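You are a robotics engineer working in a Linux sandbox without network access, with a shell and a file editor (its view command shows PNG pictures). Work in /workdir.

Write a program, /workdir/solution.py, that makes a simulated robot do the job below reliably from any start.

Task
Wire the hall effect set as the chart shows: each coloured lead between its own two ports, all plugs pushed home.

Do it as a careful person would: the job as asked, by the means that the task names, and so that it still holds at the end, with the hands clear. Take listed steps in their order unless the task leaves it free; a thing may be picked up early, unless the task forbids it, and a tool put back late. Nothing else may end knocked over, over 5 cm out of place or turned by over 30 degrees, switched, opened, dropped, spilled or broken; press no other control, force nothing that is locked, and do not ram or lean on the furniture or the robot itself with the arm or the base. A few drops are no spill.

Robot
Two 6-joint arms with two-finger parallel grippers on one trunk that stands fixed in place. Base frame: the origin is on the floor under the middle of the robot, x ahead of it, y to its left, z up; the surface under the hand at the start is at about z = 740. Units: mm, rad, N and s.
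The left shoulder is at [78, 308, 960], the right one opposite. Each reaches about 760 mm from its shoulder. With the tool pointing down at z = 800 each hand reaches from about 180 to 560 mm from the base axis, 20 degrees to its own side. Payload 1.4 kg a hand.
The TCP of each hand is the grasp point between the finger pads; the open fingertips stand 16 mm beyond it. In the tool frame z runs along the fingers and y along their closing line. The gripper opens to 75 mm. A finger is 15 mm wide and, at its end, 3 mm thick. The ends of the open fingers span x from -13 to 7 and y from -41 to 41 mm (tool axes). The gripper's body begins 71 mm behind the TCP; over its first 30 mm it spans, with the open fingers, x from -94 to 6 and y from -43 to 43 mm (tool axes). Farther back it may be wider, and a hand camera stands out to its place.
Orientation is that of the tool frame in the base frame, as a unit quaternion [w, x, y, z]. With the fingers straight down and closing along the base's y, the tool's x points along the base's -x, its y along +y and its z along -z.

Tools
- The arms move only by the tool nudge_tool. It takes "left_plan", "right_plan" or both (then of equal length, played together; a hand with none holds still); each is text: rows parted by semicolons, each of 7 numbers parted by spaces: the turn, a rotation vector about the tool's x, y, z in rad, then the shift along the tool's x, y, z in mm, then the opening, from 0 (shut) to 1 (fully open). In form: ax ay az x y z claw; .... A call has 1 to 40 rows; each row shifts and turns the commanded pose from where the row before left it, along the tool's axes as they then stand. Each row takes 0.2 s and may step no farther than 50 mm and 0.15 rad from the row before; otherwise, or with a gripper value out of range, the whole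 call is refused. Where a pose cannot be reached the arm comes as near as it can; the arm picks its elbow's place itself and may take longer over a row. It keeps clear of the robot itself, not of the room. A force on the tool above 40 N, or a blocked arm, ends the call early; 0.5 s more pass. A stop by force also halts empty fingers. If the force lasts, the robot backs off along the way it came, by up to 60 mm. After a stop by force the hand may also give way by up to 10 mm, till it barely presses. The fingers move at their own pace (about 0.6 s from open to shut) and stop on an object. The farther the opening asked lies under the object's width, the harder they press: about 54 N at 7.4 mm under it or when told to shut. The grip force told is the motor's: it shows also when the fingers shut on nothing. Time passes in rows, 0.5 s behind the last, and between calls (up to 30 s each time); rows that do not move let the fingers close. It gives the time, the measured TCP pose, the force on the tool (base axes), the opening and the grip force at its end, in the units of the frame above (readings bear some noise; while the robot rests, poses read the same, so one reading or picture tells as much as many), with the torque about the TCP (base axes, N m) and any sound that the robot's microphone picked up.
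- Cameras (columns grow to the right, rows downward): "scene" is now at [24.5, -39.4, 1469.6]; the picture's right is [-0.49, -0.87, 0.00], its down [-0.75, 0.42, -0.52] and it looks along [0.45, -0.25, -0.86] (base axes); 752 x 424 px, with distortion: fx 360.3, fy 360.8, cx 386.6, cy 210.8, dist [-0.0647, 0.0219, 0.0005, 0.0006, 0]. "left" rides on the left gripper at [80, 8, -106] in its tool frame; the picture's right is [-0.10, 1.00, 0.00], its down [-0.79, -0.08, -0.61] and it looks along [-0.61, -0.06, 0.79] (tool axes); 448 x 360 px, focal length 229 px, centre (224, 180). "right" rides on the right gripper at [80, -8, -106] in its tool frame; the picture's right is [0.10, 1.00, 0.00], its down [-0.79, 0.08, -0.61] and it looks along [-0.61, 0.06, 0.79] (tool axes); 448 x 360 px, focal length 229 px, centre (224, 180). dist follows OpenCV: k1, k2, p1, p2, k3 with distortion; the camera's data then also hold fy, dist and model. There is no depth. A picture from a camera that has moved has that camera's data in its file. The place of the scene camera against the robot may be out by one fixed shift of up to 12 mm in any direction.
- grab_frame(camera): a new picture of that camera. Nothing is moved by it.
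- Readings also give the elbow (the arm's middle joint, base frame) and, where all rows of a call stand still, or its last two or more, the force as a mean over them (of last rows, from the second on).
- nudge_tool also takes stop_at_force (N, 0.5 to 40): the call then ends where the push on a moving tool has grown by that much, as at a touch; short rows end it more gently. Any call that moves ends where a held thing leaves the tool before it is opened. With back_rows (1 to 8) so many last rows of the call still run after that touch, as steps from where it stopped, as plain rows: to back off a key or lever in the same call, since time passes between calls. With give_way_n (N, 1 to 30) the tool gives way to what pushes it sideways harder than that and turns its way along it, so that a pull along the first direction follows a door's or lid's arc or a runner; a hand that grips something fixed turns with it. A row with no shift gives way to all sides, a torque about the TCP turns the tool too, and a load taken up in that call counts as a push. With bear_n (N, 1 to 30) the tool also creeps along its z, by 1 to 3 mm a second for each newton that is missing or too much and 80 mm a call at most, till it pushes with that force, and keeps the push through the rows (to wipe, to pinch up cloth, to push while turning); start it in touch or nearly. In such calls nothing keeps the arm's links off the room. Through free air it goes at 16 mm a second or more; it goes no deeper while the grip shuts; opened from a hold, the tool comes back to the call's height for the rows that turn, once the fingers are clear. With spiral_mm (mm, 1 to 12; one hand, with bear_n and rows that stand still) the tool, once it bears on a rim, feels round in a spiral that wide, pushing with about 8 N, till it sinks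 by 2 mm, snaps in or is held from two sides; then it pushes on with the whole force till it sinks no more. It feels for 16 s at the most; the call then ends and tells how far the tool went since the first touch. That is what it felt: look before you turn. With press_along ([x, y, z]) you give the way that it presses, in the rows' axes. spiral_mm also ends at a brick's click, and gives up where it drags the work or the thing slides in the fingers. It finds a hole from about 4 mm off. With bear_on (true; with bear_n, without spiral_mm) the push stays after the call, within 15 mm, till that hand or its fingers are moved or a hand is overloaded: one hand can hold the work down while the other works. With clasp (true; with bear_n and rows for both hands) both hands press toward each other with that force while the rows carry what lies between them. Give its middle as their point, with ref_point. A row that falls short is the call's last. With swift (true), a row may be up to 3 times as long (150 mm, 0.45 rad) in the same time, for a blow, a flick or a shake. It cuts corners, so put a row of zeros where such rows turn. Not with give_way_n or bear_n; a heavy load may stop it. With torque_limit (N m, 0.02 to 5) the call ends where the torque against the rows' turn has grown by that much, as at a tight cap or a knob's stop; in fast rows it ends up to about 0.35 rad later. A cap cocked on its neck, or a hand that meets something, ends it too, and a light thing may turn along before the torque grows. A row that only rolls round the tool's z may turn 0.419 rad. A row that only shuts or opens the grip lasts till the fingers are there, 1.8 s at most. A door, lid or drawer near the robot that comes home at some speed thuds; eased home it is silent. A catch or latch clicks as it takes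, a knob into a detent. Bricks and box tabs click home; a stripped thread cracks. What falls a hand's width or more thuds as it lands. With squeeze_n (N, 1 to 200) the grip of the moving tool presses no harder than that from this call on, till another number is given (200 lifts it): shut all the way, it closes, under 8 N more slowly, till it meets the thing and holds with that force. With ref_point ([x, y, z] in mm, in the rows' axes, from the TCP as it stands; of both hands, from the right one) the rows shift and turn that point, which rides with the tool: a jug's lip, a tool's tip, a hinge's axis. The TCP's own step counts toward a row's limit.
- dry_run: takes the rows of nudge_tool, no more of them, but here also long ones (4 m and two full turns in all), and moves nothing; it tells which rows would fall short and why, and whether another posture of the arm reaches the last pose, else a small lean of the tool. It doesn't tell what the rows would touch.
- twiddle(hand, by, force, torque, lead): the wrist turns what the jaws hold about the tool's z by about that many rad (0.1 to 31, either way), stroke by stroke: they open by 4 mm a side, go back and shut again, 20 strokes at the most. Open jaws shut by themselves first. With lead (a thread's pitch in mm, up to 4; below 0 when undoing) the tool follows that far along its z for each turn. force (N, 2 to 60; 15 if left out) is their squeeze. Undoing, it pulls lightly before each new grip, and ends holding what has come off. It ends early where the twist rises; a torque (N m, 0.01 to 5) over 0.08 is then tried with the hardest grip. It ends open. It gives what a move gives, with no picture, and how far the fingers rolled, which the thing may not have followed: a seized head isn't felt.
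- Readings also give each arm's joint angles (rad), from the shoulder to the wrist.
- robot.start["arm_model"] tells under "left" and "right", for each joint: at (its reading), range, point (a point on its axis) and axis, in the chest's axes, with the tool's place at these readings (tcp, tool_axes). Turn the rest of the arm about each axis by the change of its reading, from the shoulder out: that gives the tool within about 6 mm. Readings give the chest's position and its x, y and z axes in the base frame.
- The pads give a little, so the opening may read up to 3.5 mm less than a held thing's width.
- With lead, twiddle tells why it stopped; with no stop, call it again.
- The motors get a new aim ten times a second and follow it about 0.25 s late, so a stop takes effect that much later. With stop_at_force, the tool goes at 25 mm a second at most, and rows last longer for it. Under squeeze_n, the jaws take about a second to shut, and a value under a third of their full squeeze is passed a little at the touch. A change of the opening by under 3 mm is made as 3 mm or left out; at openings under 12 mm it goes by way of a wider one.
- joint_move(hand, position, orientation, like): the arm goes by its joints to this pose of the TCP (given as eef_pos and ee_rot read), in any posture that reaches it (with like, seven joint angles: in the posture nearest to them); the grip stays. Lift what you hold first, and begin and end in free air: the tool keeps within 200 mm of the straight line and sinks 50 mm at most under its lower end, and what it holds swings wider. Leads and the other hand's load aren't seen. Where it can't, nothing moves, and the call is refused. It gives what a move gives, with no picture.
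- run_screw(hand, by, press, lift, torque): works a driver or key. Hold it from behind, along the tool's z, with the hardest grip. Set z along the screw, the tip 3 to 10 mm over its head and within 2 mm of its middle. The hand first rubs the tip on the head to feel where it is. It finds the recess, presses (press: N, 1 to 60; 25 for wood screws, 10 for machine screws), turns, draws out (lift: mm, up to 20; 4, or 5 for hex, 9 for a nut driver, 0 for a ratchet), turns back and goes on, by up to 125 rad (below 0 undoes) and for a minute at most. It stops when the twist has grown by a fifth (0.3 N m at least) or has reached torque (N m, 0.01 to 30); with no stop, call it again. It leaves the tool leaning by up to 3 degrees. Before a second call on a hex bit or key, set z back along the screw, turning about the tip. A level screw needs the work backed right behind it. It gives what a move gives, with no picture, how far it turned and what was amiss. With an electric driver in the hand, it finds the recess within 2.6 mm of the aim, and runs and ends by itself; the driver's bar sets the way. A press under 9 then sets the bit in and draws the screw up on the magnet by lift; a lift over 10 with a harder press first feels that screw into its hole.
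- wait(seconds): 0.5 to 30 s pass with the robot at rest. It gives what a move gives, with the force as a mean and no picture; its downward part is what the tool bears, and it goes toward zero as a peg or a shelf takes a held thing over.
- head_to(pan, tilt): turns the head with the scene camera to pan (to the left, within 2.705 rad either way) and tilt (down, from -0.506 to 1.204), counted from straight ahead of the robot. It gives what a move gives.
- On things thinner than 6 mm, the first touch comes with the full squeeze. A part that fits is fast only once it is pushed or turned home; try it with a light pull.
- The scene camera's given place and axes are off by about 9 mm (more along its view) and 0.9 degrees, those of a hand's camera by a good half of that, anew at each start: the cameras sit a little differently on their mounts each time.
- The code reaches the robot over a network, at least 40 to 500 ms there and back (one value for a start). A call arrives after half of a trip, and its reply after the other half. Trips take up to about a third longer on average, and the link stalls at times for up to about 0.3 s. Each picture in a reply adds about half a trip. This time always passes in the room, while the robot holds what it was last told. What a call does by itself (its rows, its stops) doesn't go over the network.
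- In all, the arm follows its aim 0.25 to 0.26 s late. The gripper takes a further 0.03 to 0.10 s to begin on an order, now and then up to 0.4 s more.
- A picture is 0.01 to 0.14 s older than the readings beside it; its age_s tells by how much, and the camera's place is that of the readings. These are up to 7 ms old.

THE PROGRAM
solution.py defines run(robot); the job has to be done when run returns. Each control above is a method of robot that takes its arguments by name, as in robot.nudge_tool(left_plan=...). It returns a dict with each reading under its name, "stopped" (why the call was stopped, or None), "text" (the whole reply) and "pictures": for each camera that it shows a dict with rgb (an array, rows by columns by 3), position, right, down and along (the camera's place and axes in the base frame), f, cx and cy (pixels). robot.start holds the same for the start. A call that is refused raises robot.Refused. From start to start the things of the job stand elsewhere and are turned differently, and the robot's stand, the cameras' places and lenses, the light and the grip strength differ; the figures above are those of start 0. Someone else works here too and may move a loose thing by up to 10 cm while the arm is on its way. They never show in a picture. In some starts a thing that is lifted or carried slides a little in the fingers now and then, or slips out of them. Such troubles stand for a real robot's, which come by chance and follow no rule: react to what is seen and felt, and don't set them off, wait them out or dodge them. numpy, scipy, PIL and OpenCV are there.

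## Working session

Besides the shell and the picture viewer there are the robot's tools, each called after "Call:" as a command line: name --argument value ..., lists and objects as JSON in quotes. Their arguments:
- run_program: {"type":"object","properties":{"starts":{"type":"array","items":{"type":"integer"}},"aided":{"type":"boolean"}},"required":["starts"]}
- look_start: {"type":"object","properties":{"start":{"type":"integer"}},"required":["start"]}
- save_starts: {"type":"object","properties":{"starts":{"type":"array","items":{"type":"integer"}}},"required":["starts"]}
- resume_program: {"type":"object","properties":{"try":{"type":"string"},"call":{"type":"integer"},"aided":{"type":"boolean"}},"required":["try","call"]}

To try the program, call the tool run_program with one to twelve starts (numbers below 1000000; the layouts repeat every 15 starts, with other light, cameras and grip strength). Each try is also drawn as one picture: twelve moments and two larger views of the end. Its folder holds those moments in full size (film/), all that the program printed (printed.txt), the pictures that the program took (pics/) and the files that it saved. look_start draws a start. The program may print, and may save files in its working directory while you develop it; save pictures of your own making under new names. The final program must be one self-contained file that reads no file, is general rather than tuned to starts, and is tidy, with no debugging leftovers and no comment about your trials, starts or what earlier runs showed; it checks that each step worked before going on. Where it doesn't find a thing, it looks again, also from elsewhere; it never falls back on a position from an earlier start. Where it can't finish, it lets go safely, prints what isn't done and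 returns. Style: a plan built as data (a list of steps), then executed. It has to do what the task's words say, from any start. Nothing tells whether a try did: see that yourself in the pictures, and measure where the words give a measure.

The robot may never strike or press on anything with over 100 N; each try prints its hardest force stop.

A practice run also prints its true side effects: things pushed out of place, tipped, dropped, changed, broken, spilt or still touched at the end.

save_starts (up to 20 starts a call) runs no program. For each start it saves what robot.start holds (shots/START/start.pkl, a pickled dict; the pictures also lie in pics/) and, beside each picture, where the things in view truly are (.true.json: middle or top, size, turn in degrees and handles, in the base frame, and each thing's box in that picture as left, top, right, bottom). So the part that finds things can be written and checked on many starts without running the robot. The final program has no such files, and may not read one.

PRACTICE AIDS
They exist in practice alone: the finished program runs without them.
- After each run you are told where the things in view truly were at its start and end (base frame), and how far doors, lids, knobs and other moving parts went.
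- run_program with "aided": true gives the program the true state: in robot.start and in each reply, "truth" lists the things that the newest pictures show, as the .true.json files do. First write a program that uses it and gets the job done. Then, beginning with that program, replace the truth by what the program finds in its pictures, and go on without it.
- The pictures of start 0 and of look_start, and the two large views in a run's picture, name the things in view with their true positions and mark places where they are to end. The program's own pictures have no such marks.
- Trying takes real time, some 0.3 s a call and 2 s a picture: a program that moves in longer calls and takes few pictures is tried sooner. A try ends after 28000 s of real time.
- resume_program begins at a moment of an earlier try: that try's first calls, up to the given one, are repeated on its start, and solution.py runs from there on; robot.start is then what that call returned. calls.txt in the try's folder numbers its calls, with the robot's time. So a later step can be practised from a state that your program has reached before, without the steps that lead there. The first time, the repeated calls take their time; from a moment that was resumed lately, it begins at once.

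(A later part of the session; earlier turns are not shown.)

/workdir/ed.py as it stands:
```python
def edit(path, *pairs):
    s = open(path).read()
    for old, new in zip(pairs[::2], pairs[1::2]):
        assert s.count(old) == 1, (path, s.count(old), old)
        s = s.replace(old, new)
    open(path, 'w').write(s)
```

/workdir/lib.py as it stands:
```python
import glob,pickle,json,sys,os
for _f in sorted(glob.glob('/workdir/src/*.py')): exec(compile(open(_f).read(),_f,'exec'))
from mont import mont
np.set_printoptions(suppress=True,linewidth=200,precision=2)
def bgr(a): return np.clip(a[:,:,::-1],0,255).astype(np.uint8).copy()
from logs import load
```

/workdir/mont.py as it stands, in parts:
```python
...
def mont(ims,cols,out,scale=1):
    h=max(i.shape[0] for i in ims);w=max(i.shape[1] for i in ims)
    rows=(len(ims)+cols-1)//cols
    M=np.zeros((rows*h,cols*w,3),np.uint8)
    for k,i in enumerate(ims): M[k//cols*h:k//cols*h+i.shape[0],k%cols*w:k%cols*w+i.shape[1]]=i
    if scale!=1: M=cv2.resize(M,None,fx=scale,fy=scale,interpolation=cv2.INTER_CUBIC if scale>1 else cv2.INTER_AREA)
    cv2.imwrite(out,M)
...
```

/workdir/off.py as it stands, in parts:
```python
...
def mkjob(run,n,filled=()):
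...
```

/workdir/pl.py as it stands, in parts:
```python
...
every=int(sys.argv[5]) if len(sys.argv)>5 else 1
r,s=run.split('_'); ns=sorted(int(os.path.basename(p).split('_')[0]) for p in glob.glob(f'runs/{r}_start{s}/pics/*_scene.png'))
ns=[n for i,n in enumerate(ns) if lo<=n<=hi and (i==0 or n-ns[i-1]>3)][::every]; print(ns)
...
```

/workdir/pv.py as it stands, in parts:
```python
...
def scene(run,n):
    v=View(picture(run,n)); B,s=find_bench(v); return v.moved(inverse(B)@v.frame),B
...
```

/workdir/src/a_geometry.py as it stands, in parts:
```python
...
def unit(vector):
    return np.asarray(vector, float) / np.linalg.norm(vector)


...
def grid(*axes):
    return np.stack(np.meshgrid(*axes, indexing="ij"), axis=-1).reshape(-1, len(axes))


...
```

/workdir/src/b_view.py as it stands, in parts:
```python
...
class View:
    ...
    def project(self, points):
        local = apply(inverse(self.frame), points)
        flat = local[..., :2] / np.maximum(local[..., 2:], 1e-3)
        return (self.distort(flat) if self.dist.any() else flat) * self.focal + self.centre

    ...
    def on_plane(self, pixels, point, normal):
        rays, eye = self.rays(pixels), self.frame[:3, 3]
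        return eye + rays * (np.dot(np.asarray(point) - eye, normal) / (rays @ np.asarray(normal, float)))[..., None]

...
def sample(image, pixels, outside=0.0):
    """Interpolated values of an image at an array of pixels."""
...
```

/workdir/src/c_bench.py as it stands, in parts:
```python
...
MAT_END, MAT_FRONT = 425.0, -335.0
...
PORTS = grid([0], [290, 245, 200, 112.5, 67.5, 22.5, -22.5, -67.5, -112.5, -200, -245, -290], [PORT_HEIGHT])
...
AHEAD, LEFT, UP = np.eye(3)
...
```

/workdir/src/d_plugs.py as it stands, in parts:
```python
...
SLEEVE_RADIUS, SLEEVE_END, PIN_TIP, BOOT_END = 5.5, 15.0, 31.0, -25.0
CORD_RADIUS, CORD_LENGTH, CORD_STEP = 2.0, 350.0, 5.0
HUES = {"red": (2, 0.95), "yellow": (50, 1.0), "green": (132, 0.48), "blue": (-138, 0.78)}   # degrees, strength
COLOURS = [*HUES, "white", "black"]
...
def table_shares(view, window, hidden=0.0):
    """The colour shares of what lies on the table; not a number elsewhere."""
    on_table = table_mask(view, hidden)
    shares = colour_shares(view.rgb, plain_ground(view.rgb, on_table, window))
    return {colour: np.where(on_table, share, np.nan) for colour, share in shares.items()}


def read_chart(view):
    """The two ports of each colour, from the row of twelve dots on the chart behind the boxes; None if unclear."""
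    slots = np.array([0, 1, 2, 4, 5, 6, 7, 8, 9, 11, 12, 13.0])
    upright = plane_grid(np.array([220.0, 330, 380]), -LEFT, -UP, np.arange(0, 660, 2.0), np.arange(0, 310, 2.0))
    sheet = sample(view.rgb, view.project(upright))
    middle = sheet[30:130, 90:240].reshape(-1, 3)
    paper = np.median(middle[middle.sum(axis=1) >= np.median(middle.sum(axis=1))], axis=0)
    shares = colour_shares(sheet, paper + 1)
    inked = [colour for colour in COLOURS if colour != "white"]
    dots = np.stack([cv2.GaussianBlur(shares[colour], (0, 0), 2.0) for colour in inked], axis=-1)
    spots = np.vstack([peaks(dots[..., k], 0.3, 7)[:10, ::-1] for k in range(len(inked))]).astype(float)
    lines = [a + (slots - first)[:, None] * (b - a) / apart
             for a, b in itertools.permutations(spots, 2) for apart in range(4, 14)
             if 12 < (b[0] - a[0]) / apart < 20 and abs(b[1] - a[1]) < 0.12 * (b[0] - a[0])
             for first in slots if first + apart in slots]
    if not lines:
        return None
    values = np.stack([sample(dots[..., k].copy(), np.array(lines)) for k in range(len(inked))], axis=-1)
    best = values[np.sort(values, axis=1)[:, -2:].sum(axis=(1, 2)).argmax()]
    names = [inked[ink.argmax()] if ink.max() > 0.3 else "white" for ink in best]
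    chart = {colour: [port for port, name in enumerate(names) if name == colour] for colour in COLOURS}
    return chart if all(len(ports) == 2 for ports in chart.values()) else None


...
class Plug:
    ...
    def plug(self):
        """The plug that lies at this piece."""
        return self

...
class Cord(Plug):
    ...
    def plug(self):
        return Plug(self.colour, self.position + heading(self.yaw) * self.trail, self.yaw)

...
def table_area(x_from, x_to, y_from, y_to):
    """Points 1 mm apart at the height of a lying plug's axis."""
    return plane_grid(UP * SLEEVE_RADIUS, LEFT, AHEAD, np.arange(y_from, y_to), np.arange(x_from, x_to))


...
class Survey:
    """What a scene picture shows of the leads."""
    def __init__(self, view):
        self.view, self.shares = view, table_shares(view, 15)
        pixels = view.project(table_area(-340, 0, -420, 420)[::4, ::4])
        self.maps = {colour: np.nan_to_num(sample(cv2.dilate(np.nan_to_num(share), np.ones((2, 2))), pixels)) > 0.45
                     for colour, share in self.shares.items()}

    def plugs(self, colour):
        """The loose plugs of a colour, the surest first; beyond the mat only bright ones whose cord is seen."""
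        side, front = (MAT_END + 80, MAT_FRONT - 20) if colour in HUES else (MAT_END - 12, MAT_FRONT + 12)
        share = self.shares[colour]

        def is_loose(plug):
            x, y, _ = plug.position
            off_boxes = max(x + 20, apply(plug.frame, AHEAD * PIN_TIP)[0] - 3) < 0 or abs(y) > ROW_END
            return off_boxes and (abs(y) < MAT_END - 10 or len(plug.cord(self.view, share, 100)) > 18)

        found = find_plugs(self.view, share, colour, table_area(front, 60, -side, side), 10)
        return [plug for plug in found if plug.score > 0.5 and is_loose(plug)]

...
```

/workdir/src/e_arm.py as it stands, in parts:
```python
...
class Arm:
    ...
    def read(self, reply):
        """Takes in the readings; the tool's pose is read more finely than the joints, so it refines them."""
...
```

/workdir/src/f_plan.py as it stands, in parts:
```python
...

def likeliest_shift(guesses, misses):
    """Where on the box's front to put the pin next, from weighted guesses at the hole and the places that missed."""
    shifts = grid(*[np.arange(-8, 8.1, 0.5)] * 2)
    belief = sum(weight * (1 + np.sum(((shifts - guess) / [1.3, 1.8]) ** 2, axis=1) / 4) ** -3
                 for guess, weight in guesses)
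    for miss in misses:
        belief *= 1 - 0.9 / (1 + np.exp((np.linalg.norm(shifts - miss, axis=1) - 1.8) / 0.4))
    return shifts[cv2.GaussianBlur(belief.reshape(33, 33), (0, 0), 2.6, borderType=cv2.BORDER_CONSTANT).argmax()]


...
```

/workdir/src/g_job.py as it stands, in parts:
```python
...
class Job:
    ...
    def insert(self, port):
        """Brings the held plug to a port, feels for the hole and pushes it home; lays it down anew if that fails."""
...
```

```bash
cd /workdir; cat ed.py; python3 - <<'E'
from ed import edit
edit('src/d_plugs.py',
'''def read_chart(view):''',
'''def mat_mask(view, white):
    """Where a scene picture shows the mat, inside the pale strips of table along its sides and its front."""
    corners = np.array([[60, MAT_END, 0], [MAT_FRONT, MAT_END, 0], [MAT_FRONT, -MAT_END, 0], [60, -MAT_END, 0]])
    along, shifts, edges = np.linspace(0, 1, 40)[:, None], grid(*[np.arange(-30, 31, 2.0)] * 2)[..., None, None], []
    for start, end in zip(corners, corners[1:]):
        inward = unit(np.cross(UP, start - end))
        lines = start + along * (end - start) + inward * (shifts[:, 0] * (1 - along) + shifts[:, 1] * along)
        pale, beside = (np.nan_to_num(sample(white, view.project(lines + inward * step))) for step in (0, 6))
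        scores = (pale - beside).mean(axis=1)
        edges.append((lines[scores.argmax() if scores.max() > 0.3 else len(lines) // 2] + inward * 6)[[0, -1]])
    x, y, _ = view.on_plane(np.indices(white.shape)[::-1].transpose(1, 2, 0), np.zeros(3), UP).transpose(2, 0, 1)
    return np.all([(x - a[0]) * (b[1] - a[1]) < (y - a[1]) * (b[0] - a[0]) for a, b in edges], axis=0)


def read_chart(view):''')
E
grep -n "def mat_mask" src/*.py; python3 - <<'E'
import sys; sys.path.insert(0,'/workdir')
from pv import *
ims=[]
for a in ['035_101:53','035_105:51','035_109:313','035_108:253']:
    run,n=a.split(':'); v,B=scene(run,n); sh=table_shares(v,15); m=mat_mask(v,sh['white']); im=bgr(v.rgb); im[~m]//=2; ims.append(im); print(m.mean())
mont(ims,2,'v/a.png')
E
```

```text
def edit(path, *pairs):
    s = open(path).read()
    for old, new in zip(pairs[::2], pairs[1::2]):
        assert s.count(old) == 1, (path, s.count(old), old)
        s = s.replace(old, new)
    open(path, 'w').write(s)
src/d_plugs.py:57:def mat_mask(view, white):
0.24050644821356884
0.2771289140907266
0.2644990716579687
0.23908570855078282
```

View /workdir/v/a.png

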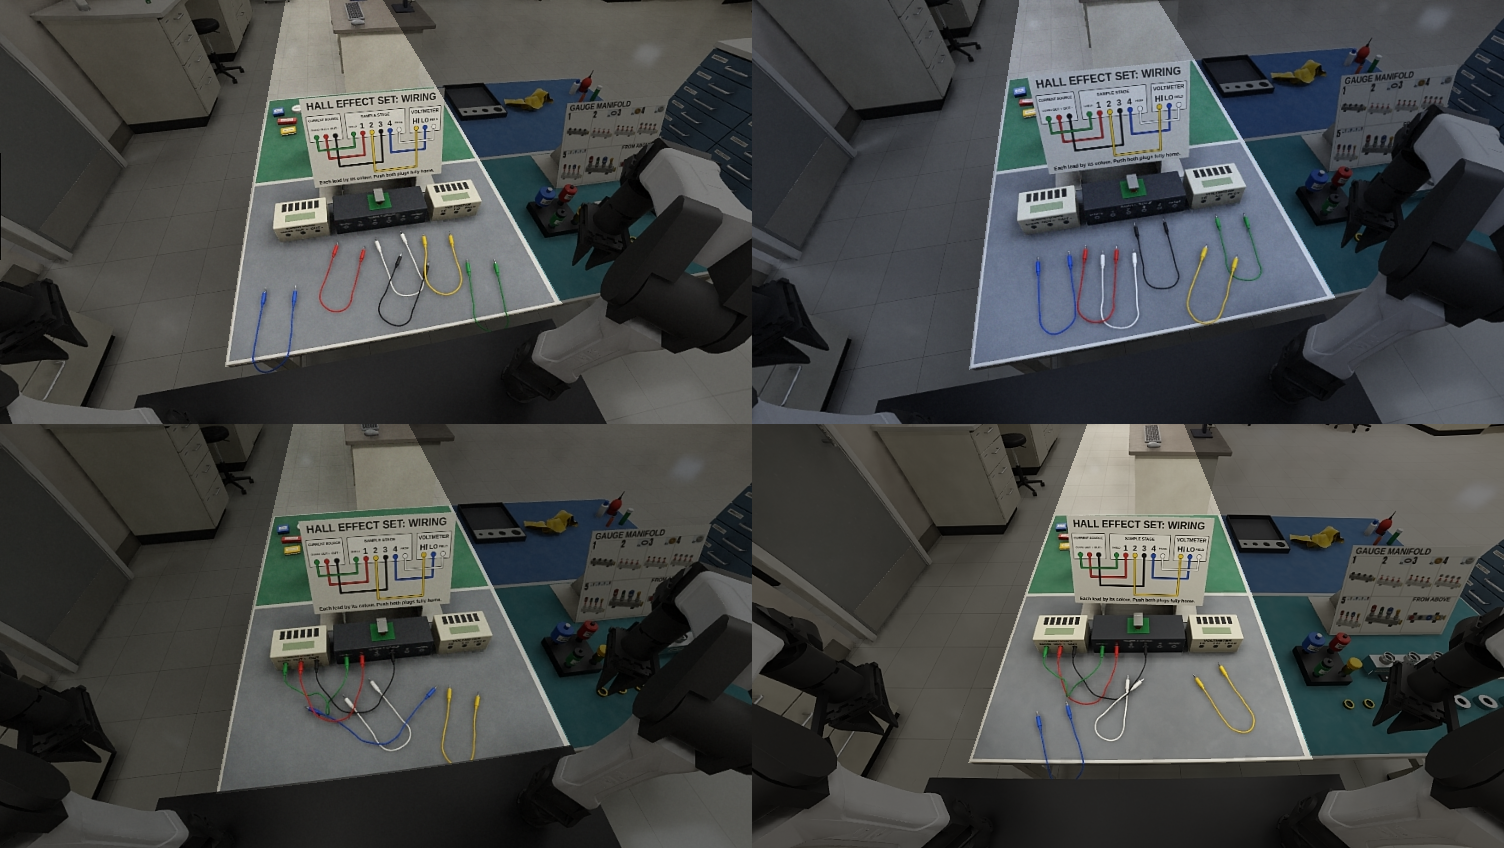

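```bash
cd /workdir; python3 - <<'E'
from ed import edit
s=open('src/d_plugs.py').read()
a=s.index('def mat_mask'); b=s.index('def read_chart')
s=s[:a]+'''def mat_mask(view, white):
    """Where a scene picture shows the mat, which ends at pale strips of table or at the robot's dark stand."""
    corners = np.array([[60, MAT_END, 0], [MAT_FRONT, MAT_END, 0], [MAT_FRONT, -MAT_END, 0], [60, -MAT_END, 0]])
    border = np.fmax(white, view.grey < 0.55 * np.median(view.grey[np.isfinite(white)]))
    along, shifts = np.linspace(0, 1, 40)[:, None], grid(*[np.arange(-30, 61, 2.0)] * 2)[..., None, None]
    table = view.on_plane(np.indices(white.shape)[::-1].transpose(1, 2, 0), np.zeros(3), UP)
    inside = np.ones(white.shape, bool)
    for start, end in zip(corners, corners[1:]):
        inward = unit(np.cross(UP, end - start))
        lines = start + along * (end - start) + inward * (shifts[:, 0] * (1 - along) + shifts[:, 1] * along)
        on, beside = (sample(border, view.project(lines + inward * step)) for step in (0, 6))
        scores = (on - beside).mean(axis=1)
        first, *_, last = lines[scores.argmax()] if scores.max() > 0.3 else (start, end)
        inside &= (table - first) @ unit(np.cross(UP, last - first)) > 6
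    return inside


'''+s[b:]
open('src/d_plugs.py','w').write(s)
edit('src/d_plugs.py',
'''        self.view, self.shares = view, table_shares(view, 15)
''','''        self.view, self.shares = view, table_shares(view, 15)
        beyond = ~mat_mask(view, self.shares["white"])
        self.shares["white"][beyond] = self.shares["black"][beyond] = np.nan
''',
'''        side, front = (MAT_END + 80, MAT_FRONT - 20) if colour in HUES else (MAT_END - 12, MAT_FRONT + 12)
        share = self.shares[colour]
''','''        share = self.shares[colour]
''',
'''table_area(front, 60, -side, side), 10)''','''table_area(MAT_FRONT - 20, 60, -MAT_END - 80, MAT_END + 80), 10)''')
E
python3 - <<'E'
import sys; sys.path.insert(0,'/workdir')
from pv import *
ims=[]
for a in ['035_101:53','035_105:51','035_109:313','035_108:253']:
    run,n=a.split(':'); v,B=scene(run,n); sh=table_shares(v,15); m=mat_mask(v,sh['white']); im=bgr(v.rgb); im[~m]//=2; im[~m,2]+=40; ims.append(im[130:424,150:650]); print(Survey(v).plugs('white'),Survey(v).plugs('black'))
mont(ims,2,'v/a.png',1.5)
E
```

```text
[white plug at -63, 25, turned 10, white plug at -51, -56, turned 9] [black plug at -124, -25, turned -33]
[white plug at -125, 115, turned -9, white plug at -134, 31, turned -7, white plug at -190, 41, turned 167] [black plug at -53, -73, turned 0, black plug at -52, 11, turned 0]
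[white plug at -85, 39, turned 30, white plug at -129, 112, turned 34] [black plug at -123, 153, turned -145]
[white plug at -120, 33, turned -1, white plug at -120, 4, turned -46, white plug at -222, 109, turned 134, white plug at -203, 34, turned -178] []
```

View /workdir/v/a.png

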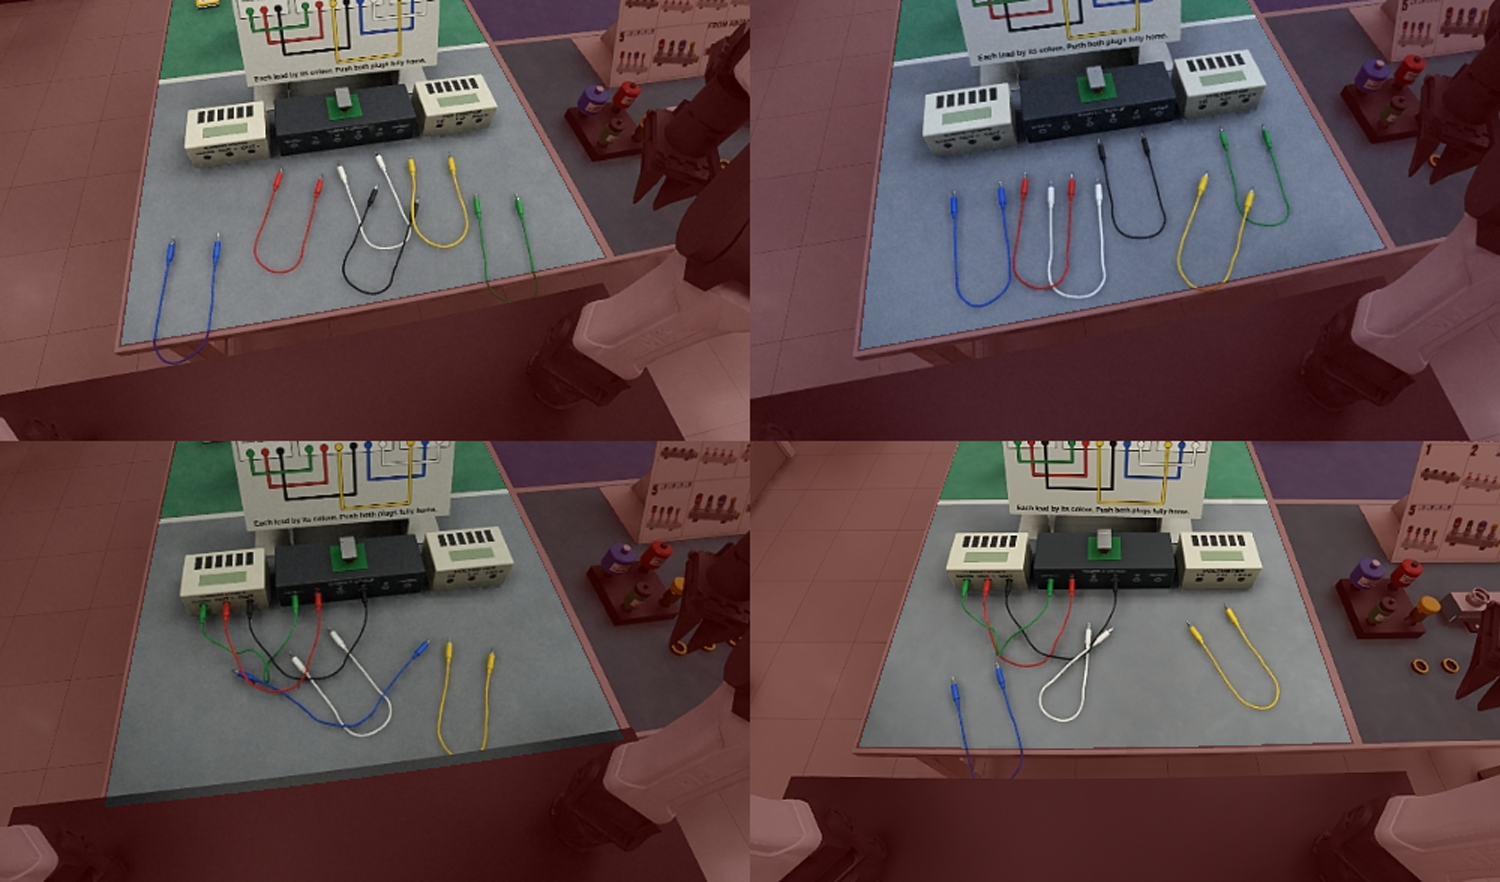

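```bash
cd /workdir; cat > t3.py <<'E'
from pv import *
for r in sorted(glob.glob('runs/035_*')+glob.glob('runs/031_*')):
    run=r[5:].replace('start',''); ns=sorted(int(os.path.basename(p).split('_')[0]) for p in glob.glob(r+'/pics/*_scene.png'))
    v,B=scene(run,ns[2]); sh=table_shares(v,15); w=sh['white']
    prof=[np.median(sample(v.grey,v.project(grid([x],np.arange(-350,350,10.),[0])))) for x in range(-270,-380,-10)]
    print(run,ns[2],B[:2,3].round(),round(np.median(v.grey[np.isfinite(w)])),np.round(prof).astype(int))
E
python3 t3.py
```

```text
031_76 53 [516. -52.] 105 [107 105 106 105 104 103  60  59  59  59  57]
031_77 52 [546. -23.] 122 [133 133 133 133 133 134 144 114  82  83  83]
031_78 53 [530.   4.] 129 [132 132 133 135 134 132 190  97  98  96  79]
031_79 55 [530. -55.] 133 [134 133 133 134 132 132  93  79  80  79  78]
031_80 54 [ 562. -112.] 122 [128 128 128 128 127 126 151  84  69  69  69]
031_81 52 [ 516. -103.] 121 [124 123 122 121 121 119  71  71  71  70  69]
031_82 52 [ 548. -101.] 129 [132 131 130 129 128 127 122 139  94  94  93]
031_83 53 [564. -76.] 132 [136 136 136 136 136 133 151  74  73  78  76]
031_84 52 [538. -90.] 152 [151 151 150 148 146 148 152 196  91  94  94]
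031_85 53 [ 516. -126.] 86 [90 91 90 88 61 50 50 50 49 49 49]
031_86 53 [ 546. -116.] 109 [111 111 111 110 110 108 108 174  66  75  75]
031_87 54 [555. -26.] 126 [153 152 152 150 150 151 151 210  94  93  92]
035_100 52 [ 500. -110.] 97 [100  99  98  97  94  93  53  53  53  53  52]
035_101 53 [531. -98.] 123 [131 129 128 128 126 205  76  85  86  74  74]
035_102 52 [566. -29.] 128 [149 149 149 148 148 148 149 163 106  90  90]
035_103 53 [ 556. -101.] 142 [147 147 146 146 146 144 195  96  95  95  93]
035_104 53 [ 566. -128.] 119 [120 119 120 118 117 115 191  67  76  76  68]
035_105 51 [ 572. -106.] 115 [119 118 117 117 117 118 183  64  69  69  65]
035_106 52 [514. -70.] 140 [144 143 144 142 141  85  84  84  83  83  82]
035_107 52 [569.  -8.] 93 [101 101 102 102 103 103 101 177  69  94  95]
035_108 57 [537.  -8.] 113 [121 123 124 124 124 124 164  70  91  90  93]
035_109 52 [510. -60.] 91 [ 99 100  99  98  99  57  57  57  57  56  55]
035_110 53 [ 548. -126.] 127 [133 133 132 131 132 131 146  97 105 106 107]
035_111 54 [ 492. -106.] 121 [121 120 120 120 118 112  71  71  71  67  60]
```

```bash
cd /workdir; python3 - <<'E'
from ed import edit
edit('src/d_plugs.py','view.grey < 0.55 * np.median','view.grey < 0.75 * np.median')
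edit('src/f_plan.py',
'''def likeliest_shift(''',
'''def covering(points, loops):
    """How many cords, wired between these pairs of ports, enclose points of the table or pass close by them."""
    count = np.zeros(points.shape[:-1])
    for ports in loops:
        middle, half = PORTS[ports, 1].mean(), np.ptp(PORTS[ports, 1]) / 2
        reach = math.sqrt(max((CORD_LENGTH / 2) ** 2 - half ** 2, 400))
        back, aside = np.minimum(points[..., 0] + SLEEVE_END - BOOT_END, 0), points[..., 1] - middle
        count += np.clip(1.3 - (np.hypot(back / reach, aside / half) - 1) * min(half, reach) / 25, 0, 1)
    return count


def haven(ports):
    """The point of the table, beside the outer of a lead's ports, that other leads' loops are least likely to reach."""
    y = max(PORTS[ports, 1], key=abs)
    return np.array([-130, y + math.copysign(40, y), SLEEVE_RADIUS])


def best_order(plugs, chart, wired):
    """The order for the leads with these loose plugs in which the fewest get trapped under the loops of the others."""
    points = {colour: np.array([*(plug.position for plug in lying), haven(chart[colour])])
              for colour, lying in plugs.items()}
    covers = {(colour, other): covering(points[colour], [chart[other]]) for colour in plugs for other in chart}

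    def cost(colour, earlier):
        *counts, at_haven = sum((covers[colour, other] for other in earlier), np.zeros(len(points[colour])))
        trapped = min(min(counts, default=0), 1)
        return trapped * (1 + 1.5 * min(at_haven, 1)) + 0.12 * sum(counts) + 0.05 * at_haven

    return min(itertools.permutations(plugs),
               key=lambda order: sum(cost(colour, [*wired, *order[:rank]]) for rank, colour in enumerate(order)))


def likeliest_shift(''')
E
cat > t4.py <<'E'
from off import *
for r in sorted(glob.glob('runs/035_*')+glob.glob('runs/031_*')):
    run=r[5:].replace('start',''); ns=sorted(int(os.path.basename(p).split('_')[0]) for p in glob.glob(r+'/pics/*_scene.png'))
    job,v=mkjob(run,ns[2]); S=Survey(v); t=time.time(); P={c:S.plugs(c)[:2] for c in COLOURS}; t1=time.time()
    order=best_order(P,job.chart,[])
    s=''
    for k,c in enumerate(order):
        cov=covering(np.array([p.position for p in P[c]]).reshape(-1,3),[job.chart[o] for o in order[:k]])
        s+=f" {c[:5]}({','.join('%.0f/%.0f'%tuple(p.position[:2]) for p in P[c])})"+('' if not cov.any() else str(cov.round(1)))
    print(run,int(run[4:])%15,s)
E
python3 t4.py
```

```text
031_76 1  black(-148/-115,-145/-30) yello(-77/-268,-73/-184) blue(-112/402,-89/319) white(-97/111,-101/24)[1.  1.8] red(-123/268,-98/185)[0. 1.] green(-62/-340,-97/-416)
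031_77 2  red(-127/154,-102/74) black(-68/-4,-60/-89) yello(-160/-223,-131/-143) blue(-192/294,-172/211)[0. 1.] white(-82/27,-81/113)[1.9 2. ] green(-121/-305,-165/-379)[0.3 0. ]
031_78 3  red(-96/57,-98/141) black(-82/-34,-101/-116) yello(-112/-261,-118/-178) green(-110/-226,-106/-310) white(-130/-69,-122/14)[1.  1.8] blue(-228/273,-197/195)[0.  1.8]
031_79 4  black(-93/-123,-104/-37) yello(-177/-242,-139/-166) blue(-130/303,-103/219)[0.  0.1] white(-92/38,-136/113)[1.4 1. ] red(-108/252,-119/166)[0. 1.] green(-92/-397,-88/-312)[0.  0.3]
031_80 5  white(-114/132,-123/48) red(-67/249,-60/164) black(-76/-42,-85/-127)[0. 1.] yello(-158/-85,-175/-168)[0. 1.] green(-110/-388,-128/-305)[0.  0.2] blue(-155/308,-163/393)
031_81 6  black(-82/-12,-84/-98) yello(-128/-269,-123/-183) blue(-87/403,-134/334) white(-81/67,-71/152)[1. 1.] red(-60/290,-95/212)[0.  0.5] green(-67/-341)
031_82 7  black(-133/-48,-134/-124) yello(-55/-245,-101/-173) blue(-175/279,-164/362) white(-116/21,-161/95)[1.7 1. ] red(-166/227,-174/146)[0.  0.8] green(-113/-345,-62/-413)
031_83 8  white(-134/69,-87/136) red(-65/186,-49/266) black(-65/-86,-69/-3)[0.2 0. ] green(-121/-207,-132/-291)[1.  0.7] yello(-178/-169,-184/-82)[1. 0.] blue(-129/382,-102/301)[0.  0.6]
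031_84 9  blue(-122/282,-143/198) red(-137/57,-119/145) green(-149/-204,-131/-286)[1. 0.] white(-80/101,-71/15)[1.7 0. ] black(-135/-33,-156/-115)[0.  1.5] yello(-200/-78,-181/-160)[0. 2.]
031_85 10  yello(-153/-243,-110/-173) blue(-61/314,-36/393) white(-134/29,-163/-48)[0.1 1. ] black(-62/99,-64/16)[0. 1.] red(-69/277,-67/194)[0. 1.] green(-82/-316,-69/-397)[0.1 0. ]
031_86 11  red(-94/75,-64/157) black(-134/-29) yello(-77/-124,-89/-210) green(-193/-229,-210/-313) white(-70/23,-56/-62)[2. 1.] blue(-196/279,-187/364)[0. 0.]
031_87 12  red(-136/251,-109/169) black(-68/-106,-73/-19) yello(-115/-172,-139/-256) blue(-123/287,-121/372) green(-194/-303,-204/-215)[0.  0.3] white(-164/21,-143/-64)[0.9 1.4]
035_100 10  yello(-159/-254,-115/-181) blue(-65/323,-41/406) white(-171/-54,-139/27)[1.  0.1] black(-68/14,-67/99)[1. 0.] red(-74/284,-71/198)[0. 1.] green(-86/-328,-71/-411)
035_101 11  red(-59/153,-86/75) black(-124/-25) yello(-70/-115,-81/-196) green(-179/-216,-195/-295) white(-63/25,-51/-56)[2. 1.] blue(-183/269,-176/352)[0.5 0. ]
035_102 12  red(-140/252,-112/169) black(-70/-105,-74/-19) yello(-115/-172,-140/-255) blue(-126/289,-125/377) green(-194/-302,-205/-216)[0.  0.3] white(-144/-66,-166/19)[1.5 0.7]
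035_103 13  black(-74/20,-117/-53) yello(-94/-173,-69/-253) blue(-217/345,-168/275) white(-71/103,-41/177)[1. 1.] red(-51/147,-91/230)[1. 0.] green(-108/-335)
035_104 14  red(-168/145,-145/64) black(-69/-192,-54/-109) yello(-134/-67,-142/-149) blue(-220/292,-179/219)[0.  0.7] white(-93/101,-97/17)[2. 2.] green(-198/-260,-196/-344)[0.4 0. ]
035_105 0  red(-98/160,-115/78) black(-53/-73,-52/11) yello(-199/-226,-153/-155) blue(-111/202,-113/286)[1.7 0. ] green(-66/-226,-78/-310)[1.2 0. ] white(-125/115,-134/31)[2.9 1. ]
035_106 1  black(-144/-113,-141/-29) yello(-76/-264,-71/-180) blue(-109/395,-88/313) white(-95/109,-98/25)[1.  1.8] red(-119/264,-96/182)[0. 1.] green(-95/-410,-61/-335)
035_107 2  red(-128/154,-105/74) black(-70/-5,-62/-90) yello(-132/-145,-162/-225) blue(-196/295,-175/211)[0. 1.] white(-84/113,-82/27)[2.  1.9] green(-166/-380,-122/-306)[0.  0.2]
035_108 3  red(-99/58,-102/143) black(-84/-34,-104/-118) yello(-114/-264,-121/-180) green(-113/-228,-108/-313) white(-124/14,-134/-70)[1.8 1. ] blue(-233/276,-200/198)[0.  1.7]
035_109 4  black(-88/-118,-99/-36) yello(-168/-233,-132/-159) blue(-96/213,-123/294)[0.4 0. ] white(-86/38,-128/110)[1.5 1. ] red(-112/162,-101/244)[1. 0.] green(-83/-301,-87/-383)[0.8 0. ]
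035_110 5  white(-122/48,-114/134) red(-66/250,-60/165) black(-75/-41,-85/-127)[0. 1.] yello(-157/-84,-176/-167)[0. 1.] green(-128/-307,-111/-391)[0.1 0. ] blue(-161/394,-155/309)
035_111 6  black(-80/-13,-81/-97) yello(-119/-181,-124/-264) blue(-85/398,-132/328) white(-81/64,-68/148)[1. 1.] red(-59/286,-93/208)[0.  0.7] green(-63/-333,-26/-408)
```

```bash
cd /workdir && ls && wc -l src/*.py && cat b.sh
```

```text
__pycache__
an1.py
an10.py
an11.py
an12.py
an13.py
an14.py
an15.py
an16.py
an17.py
an18.pkl
an18.py
an19.py
an2.py
an20.py
an21.py
an22.py
an23.py
an23_025.pkl
an23_028.pkl
an23_030.pkl
an23_034.pkl
an3.py
an4.py
an5.py
an6.py
an7.py
an8.py
an9.py
b.sh
ba.py
ba2.py
ba3.py
ba4.py
ba5.py
ba6.py
br.sh
cam.py
common.py
dev
ed.py
ends.py
gaps_025.pkl
gd.py
ge.py
ge2.pkl
ge2.py
ge3.py
green.py
gv.py
gw.py
hand.py
hk.py
hp.py
keep
kin.py
lib.py
logs.py
mkheld.py
mont.py
off.py
pics
pl.py
pv.py
replay.py
runs
same.py
sc.py
sc2.py
shots
sm.sh
sm2.sh
solution.py
src
start0
states
t1.py
t2.py
t3.py
t4.py
tc.py
tf.py
tg.py
th0.py
th1.py
th2.py
th3.py
th4.py
tp.py
tpl.py
tr.py
tr2.py
ts.py
tv.py
v
   104 src/a_geometry.py
    93 src/b_view.py
   156 src/c_bench.py
   419 src/d_plugs.py
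   368 src/e_arm.py
   191 src/f_plan.py
   630 src/g_job.py
    39 src/h_run.py
  2000 total
#!/bin/bash
cd /workdir; cat src/*.py dev/harness.py dev/$1.py > solution.py; python3 -m py_compile solution.py && echo built
```

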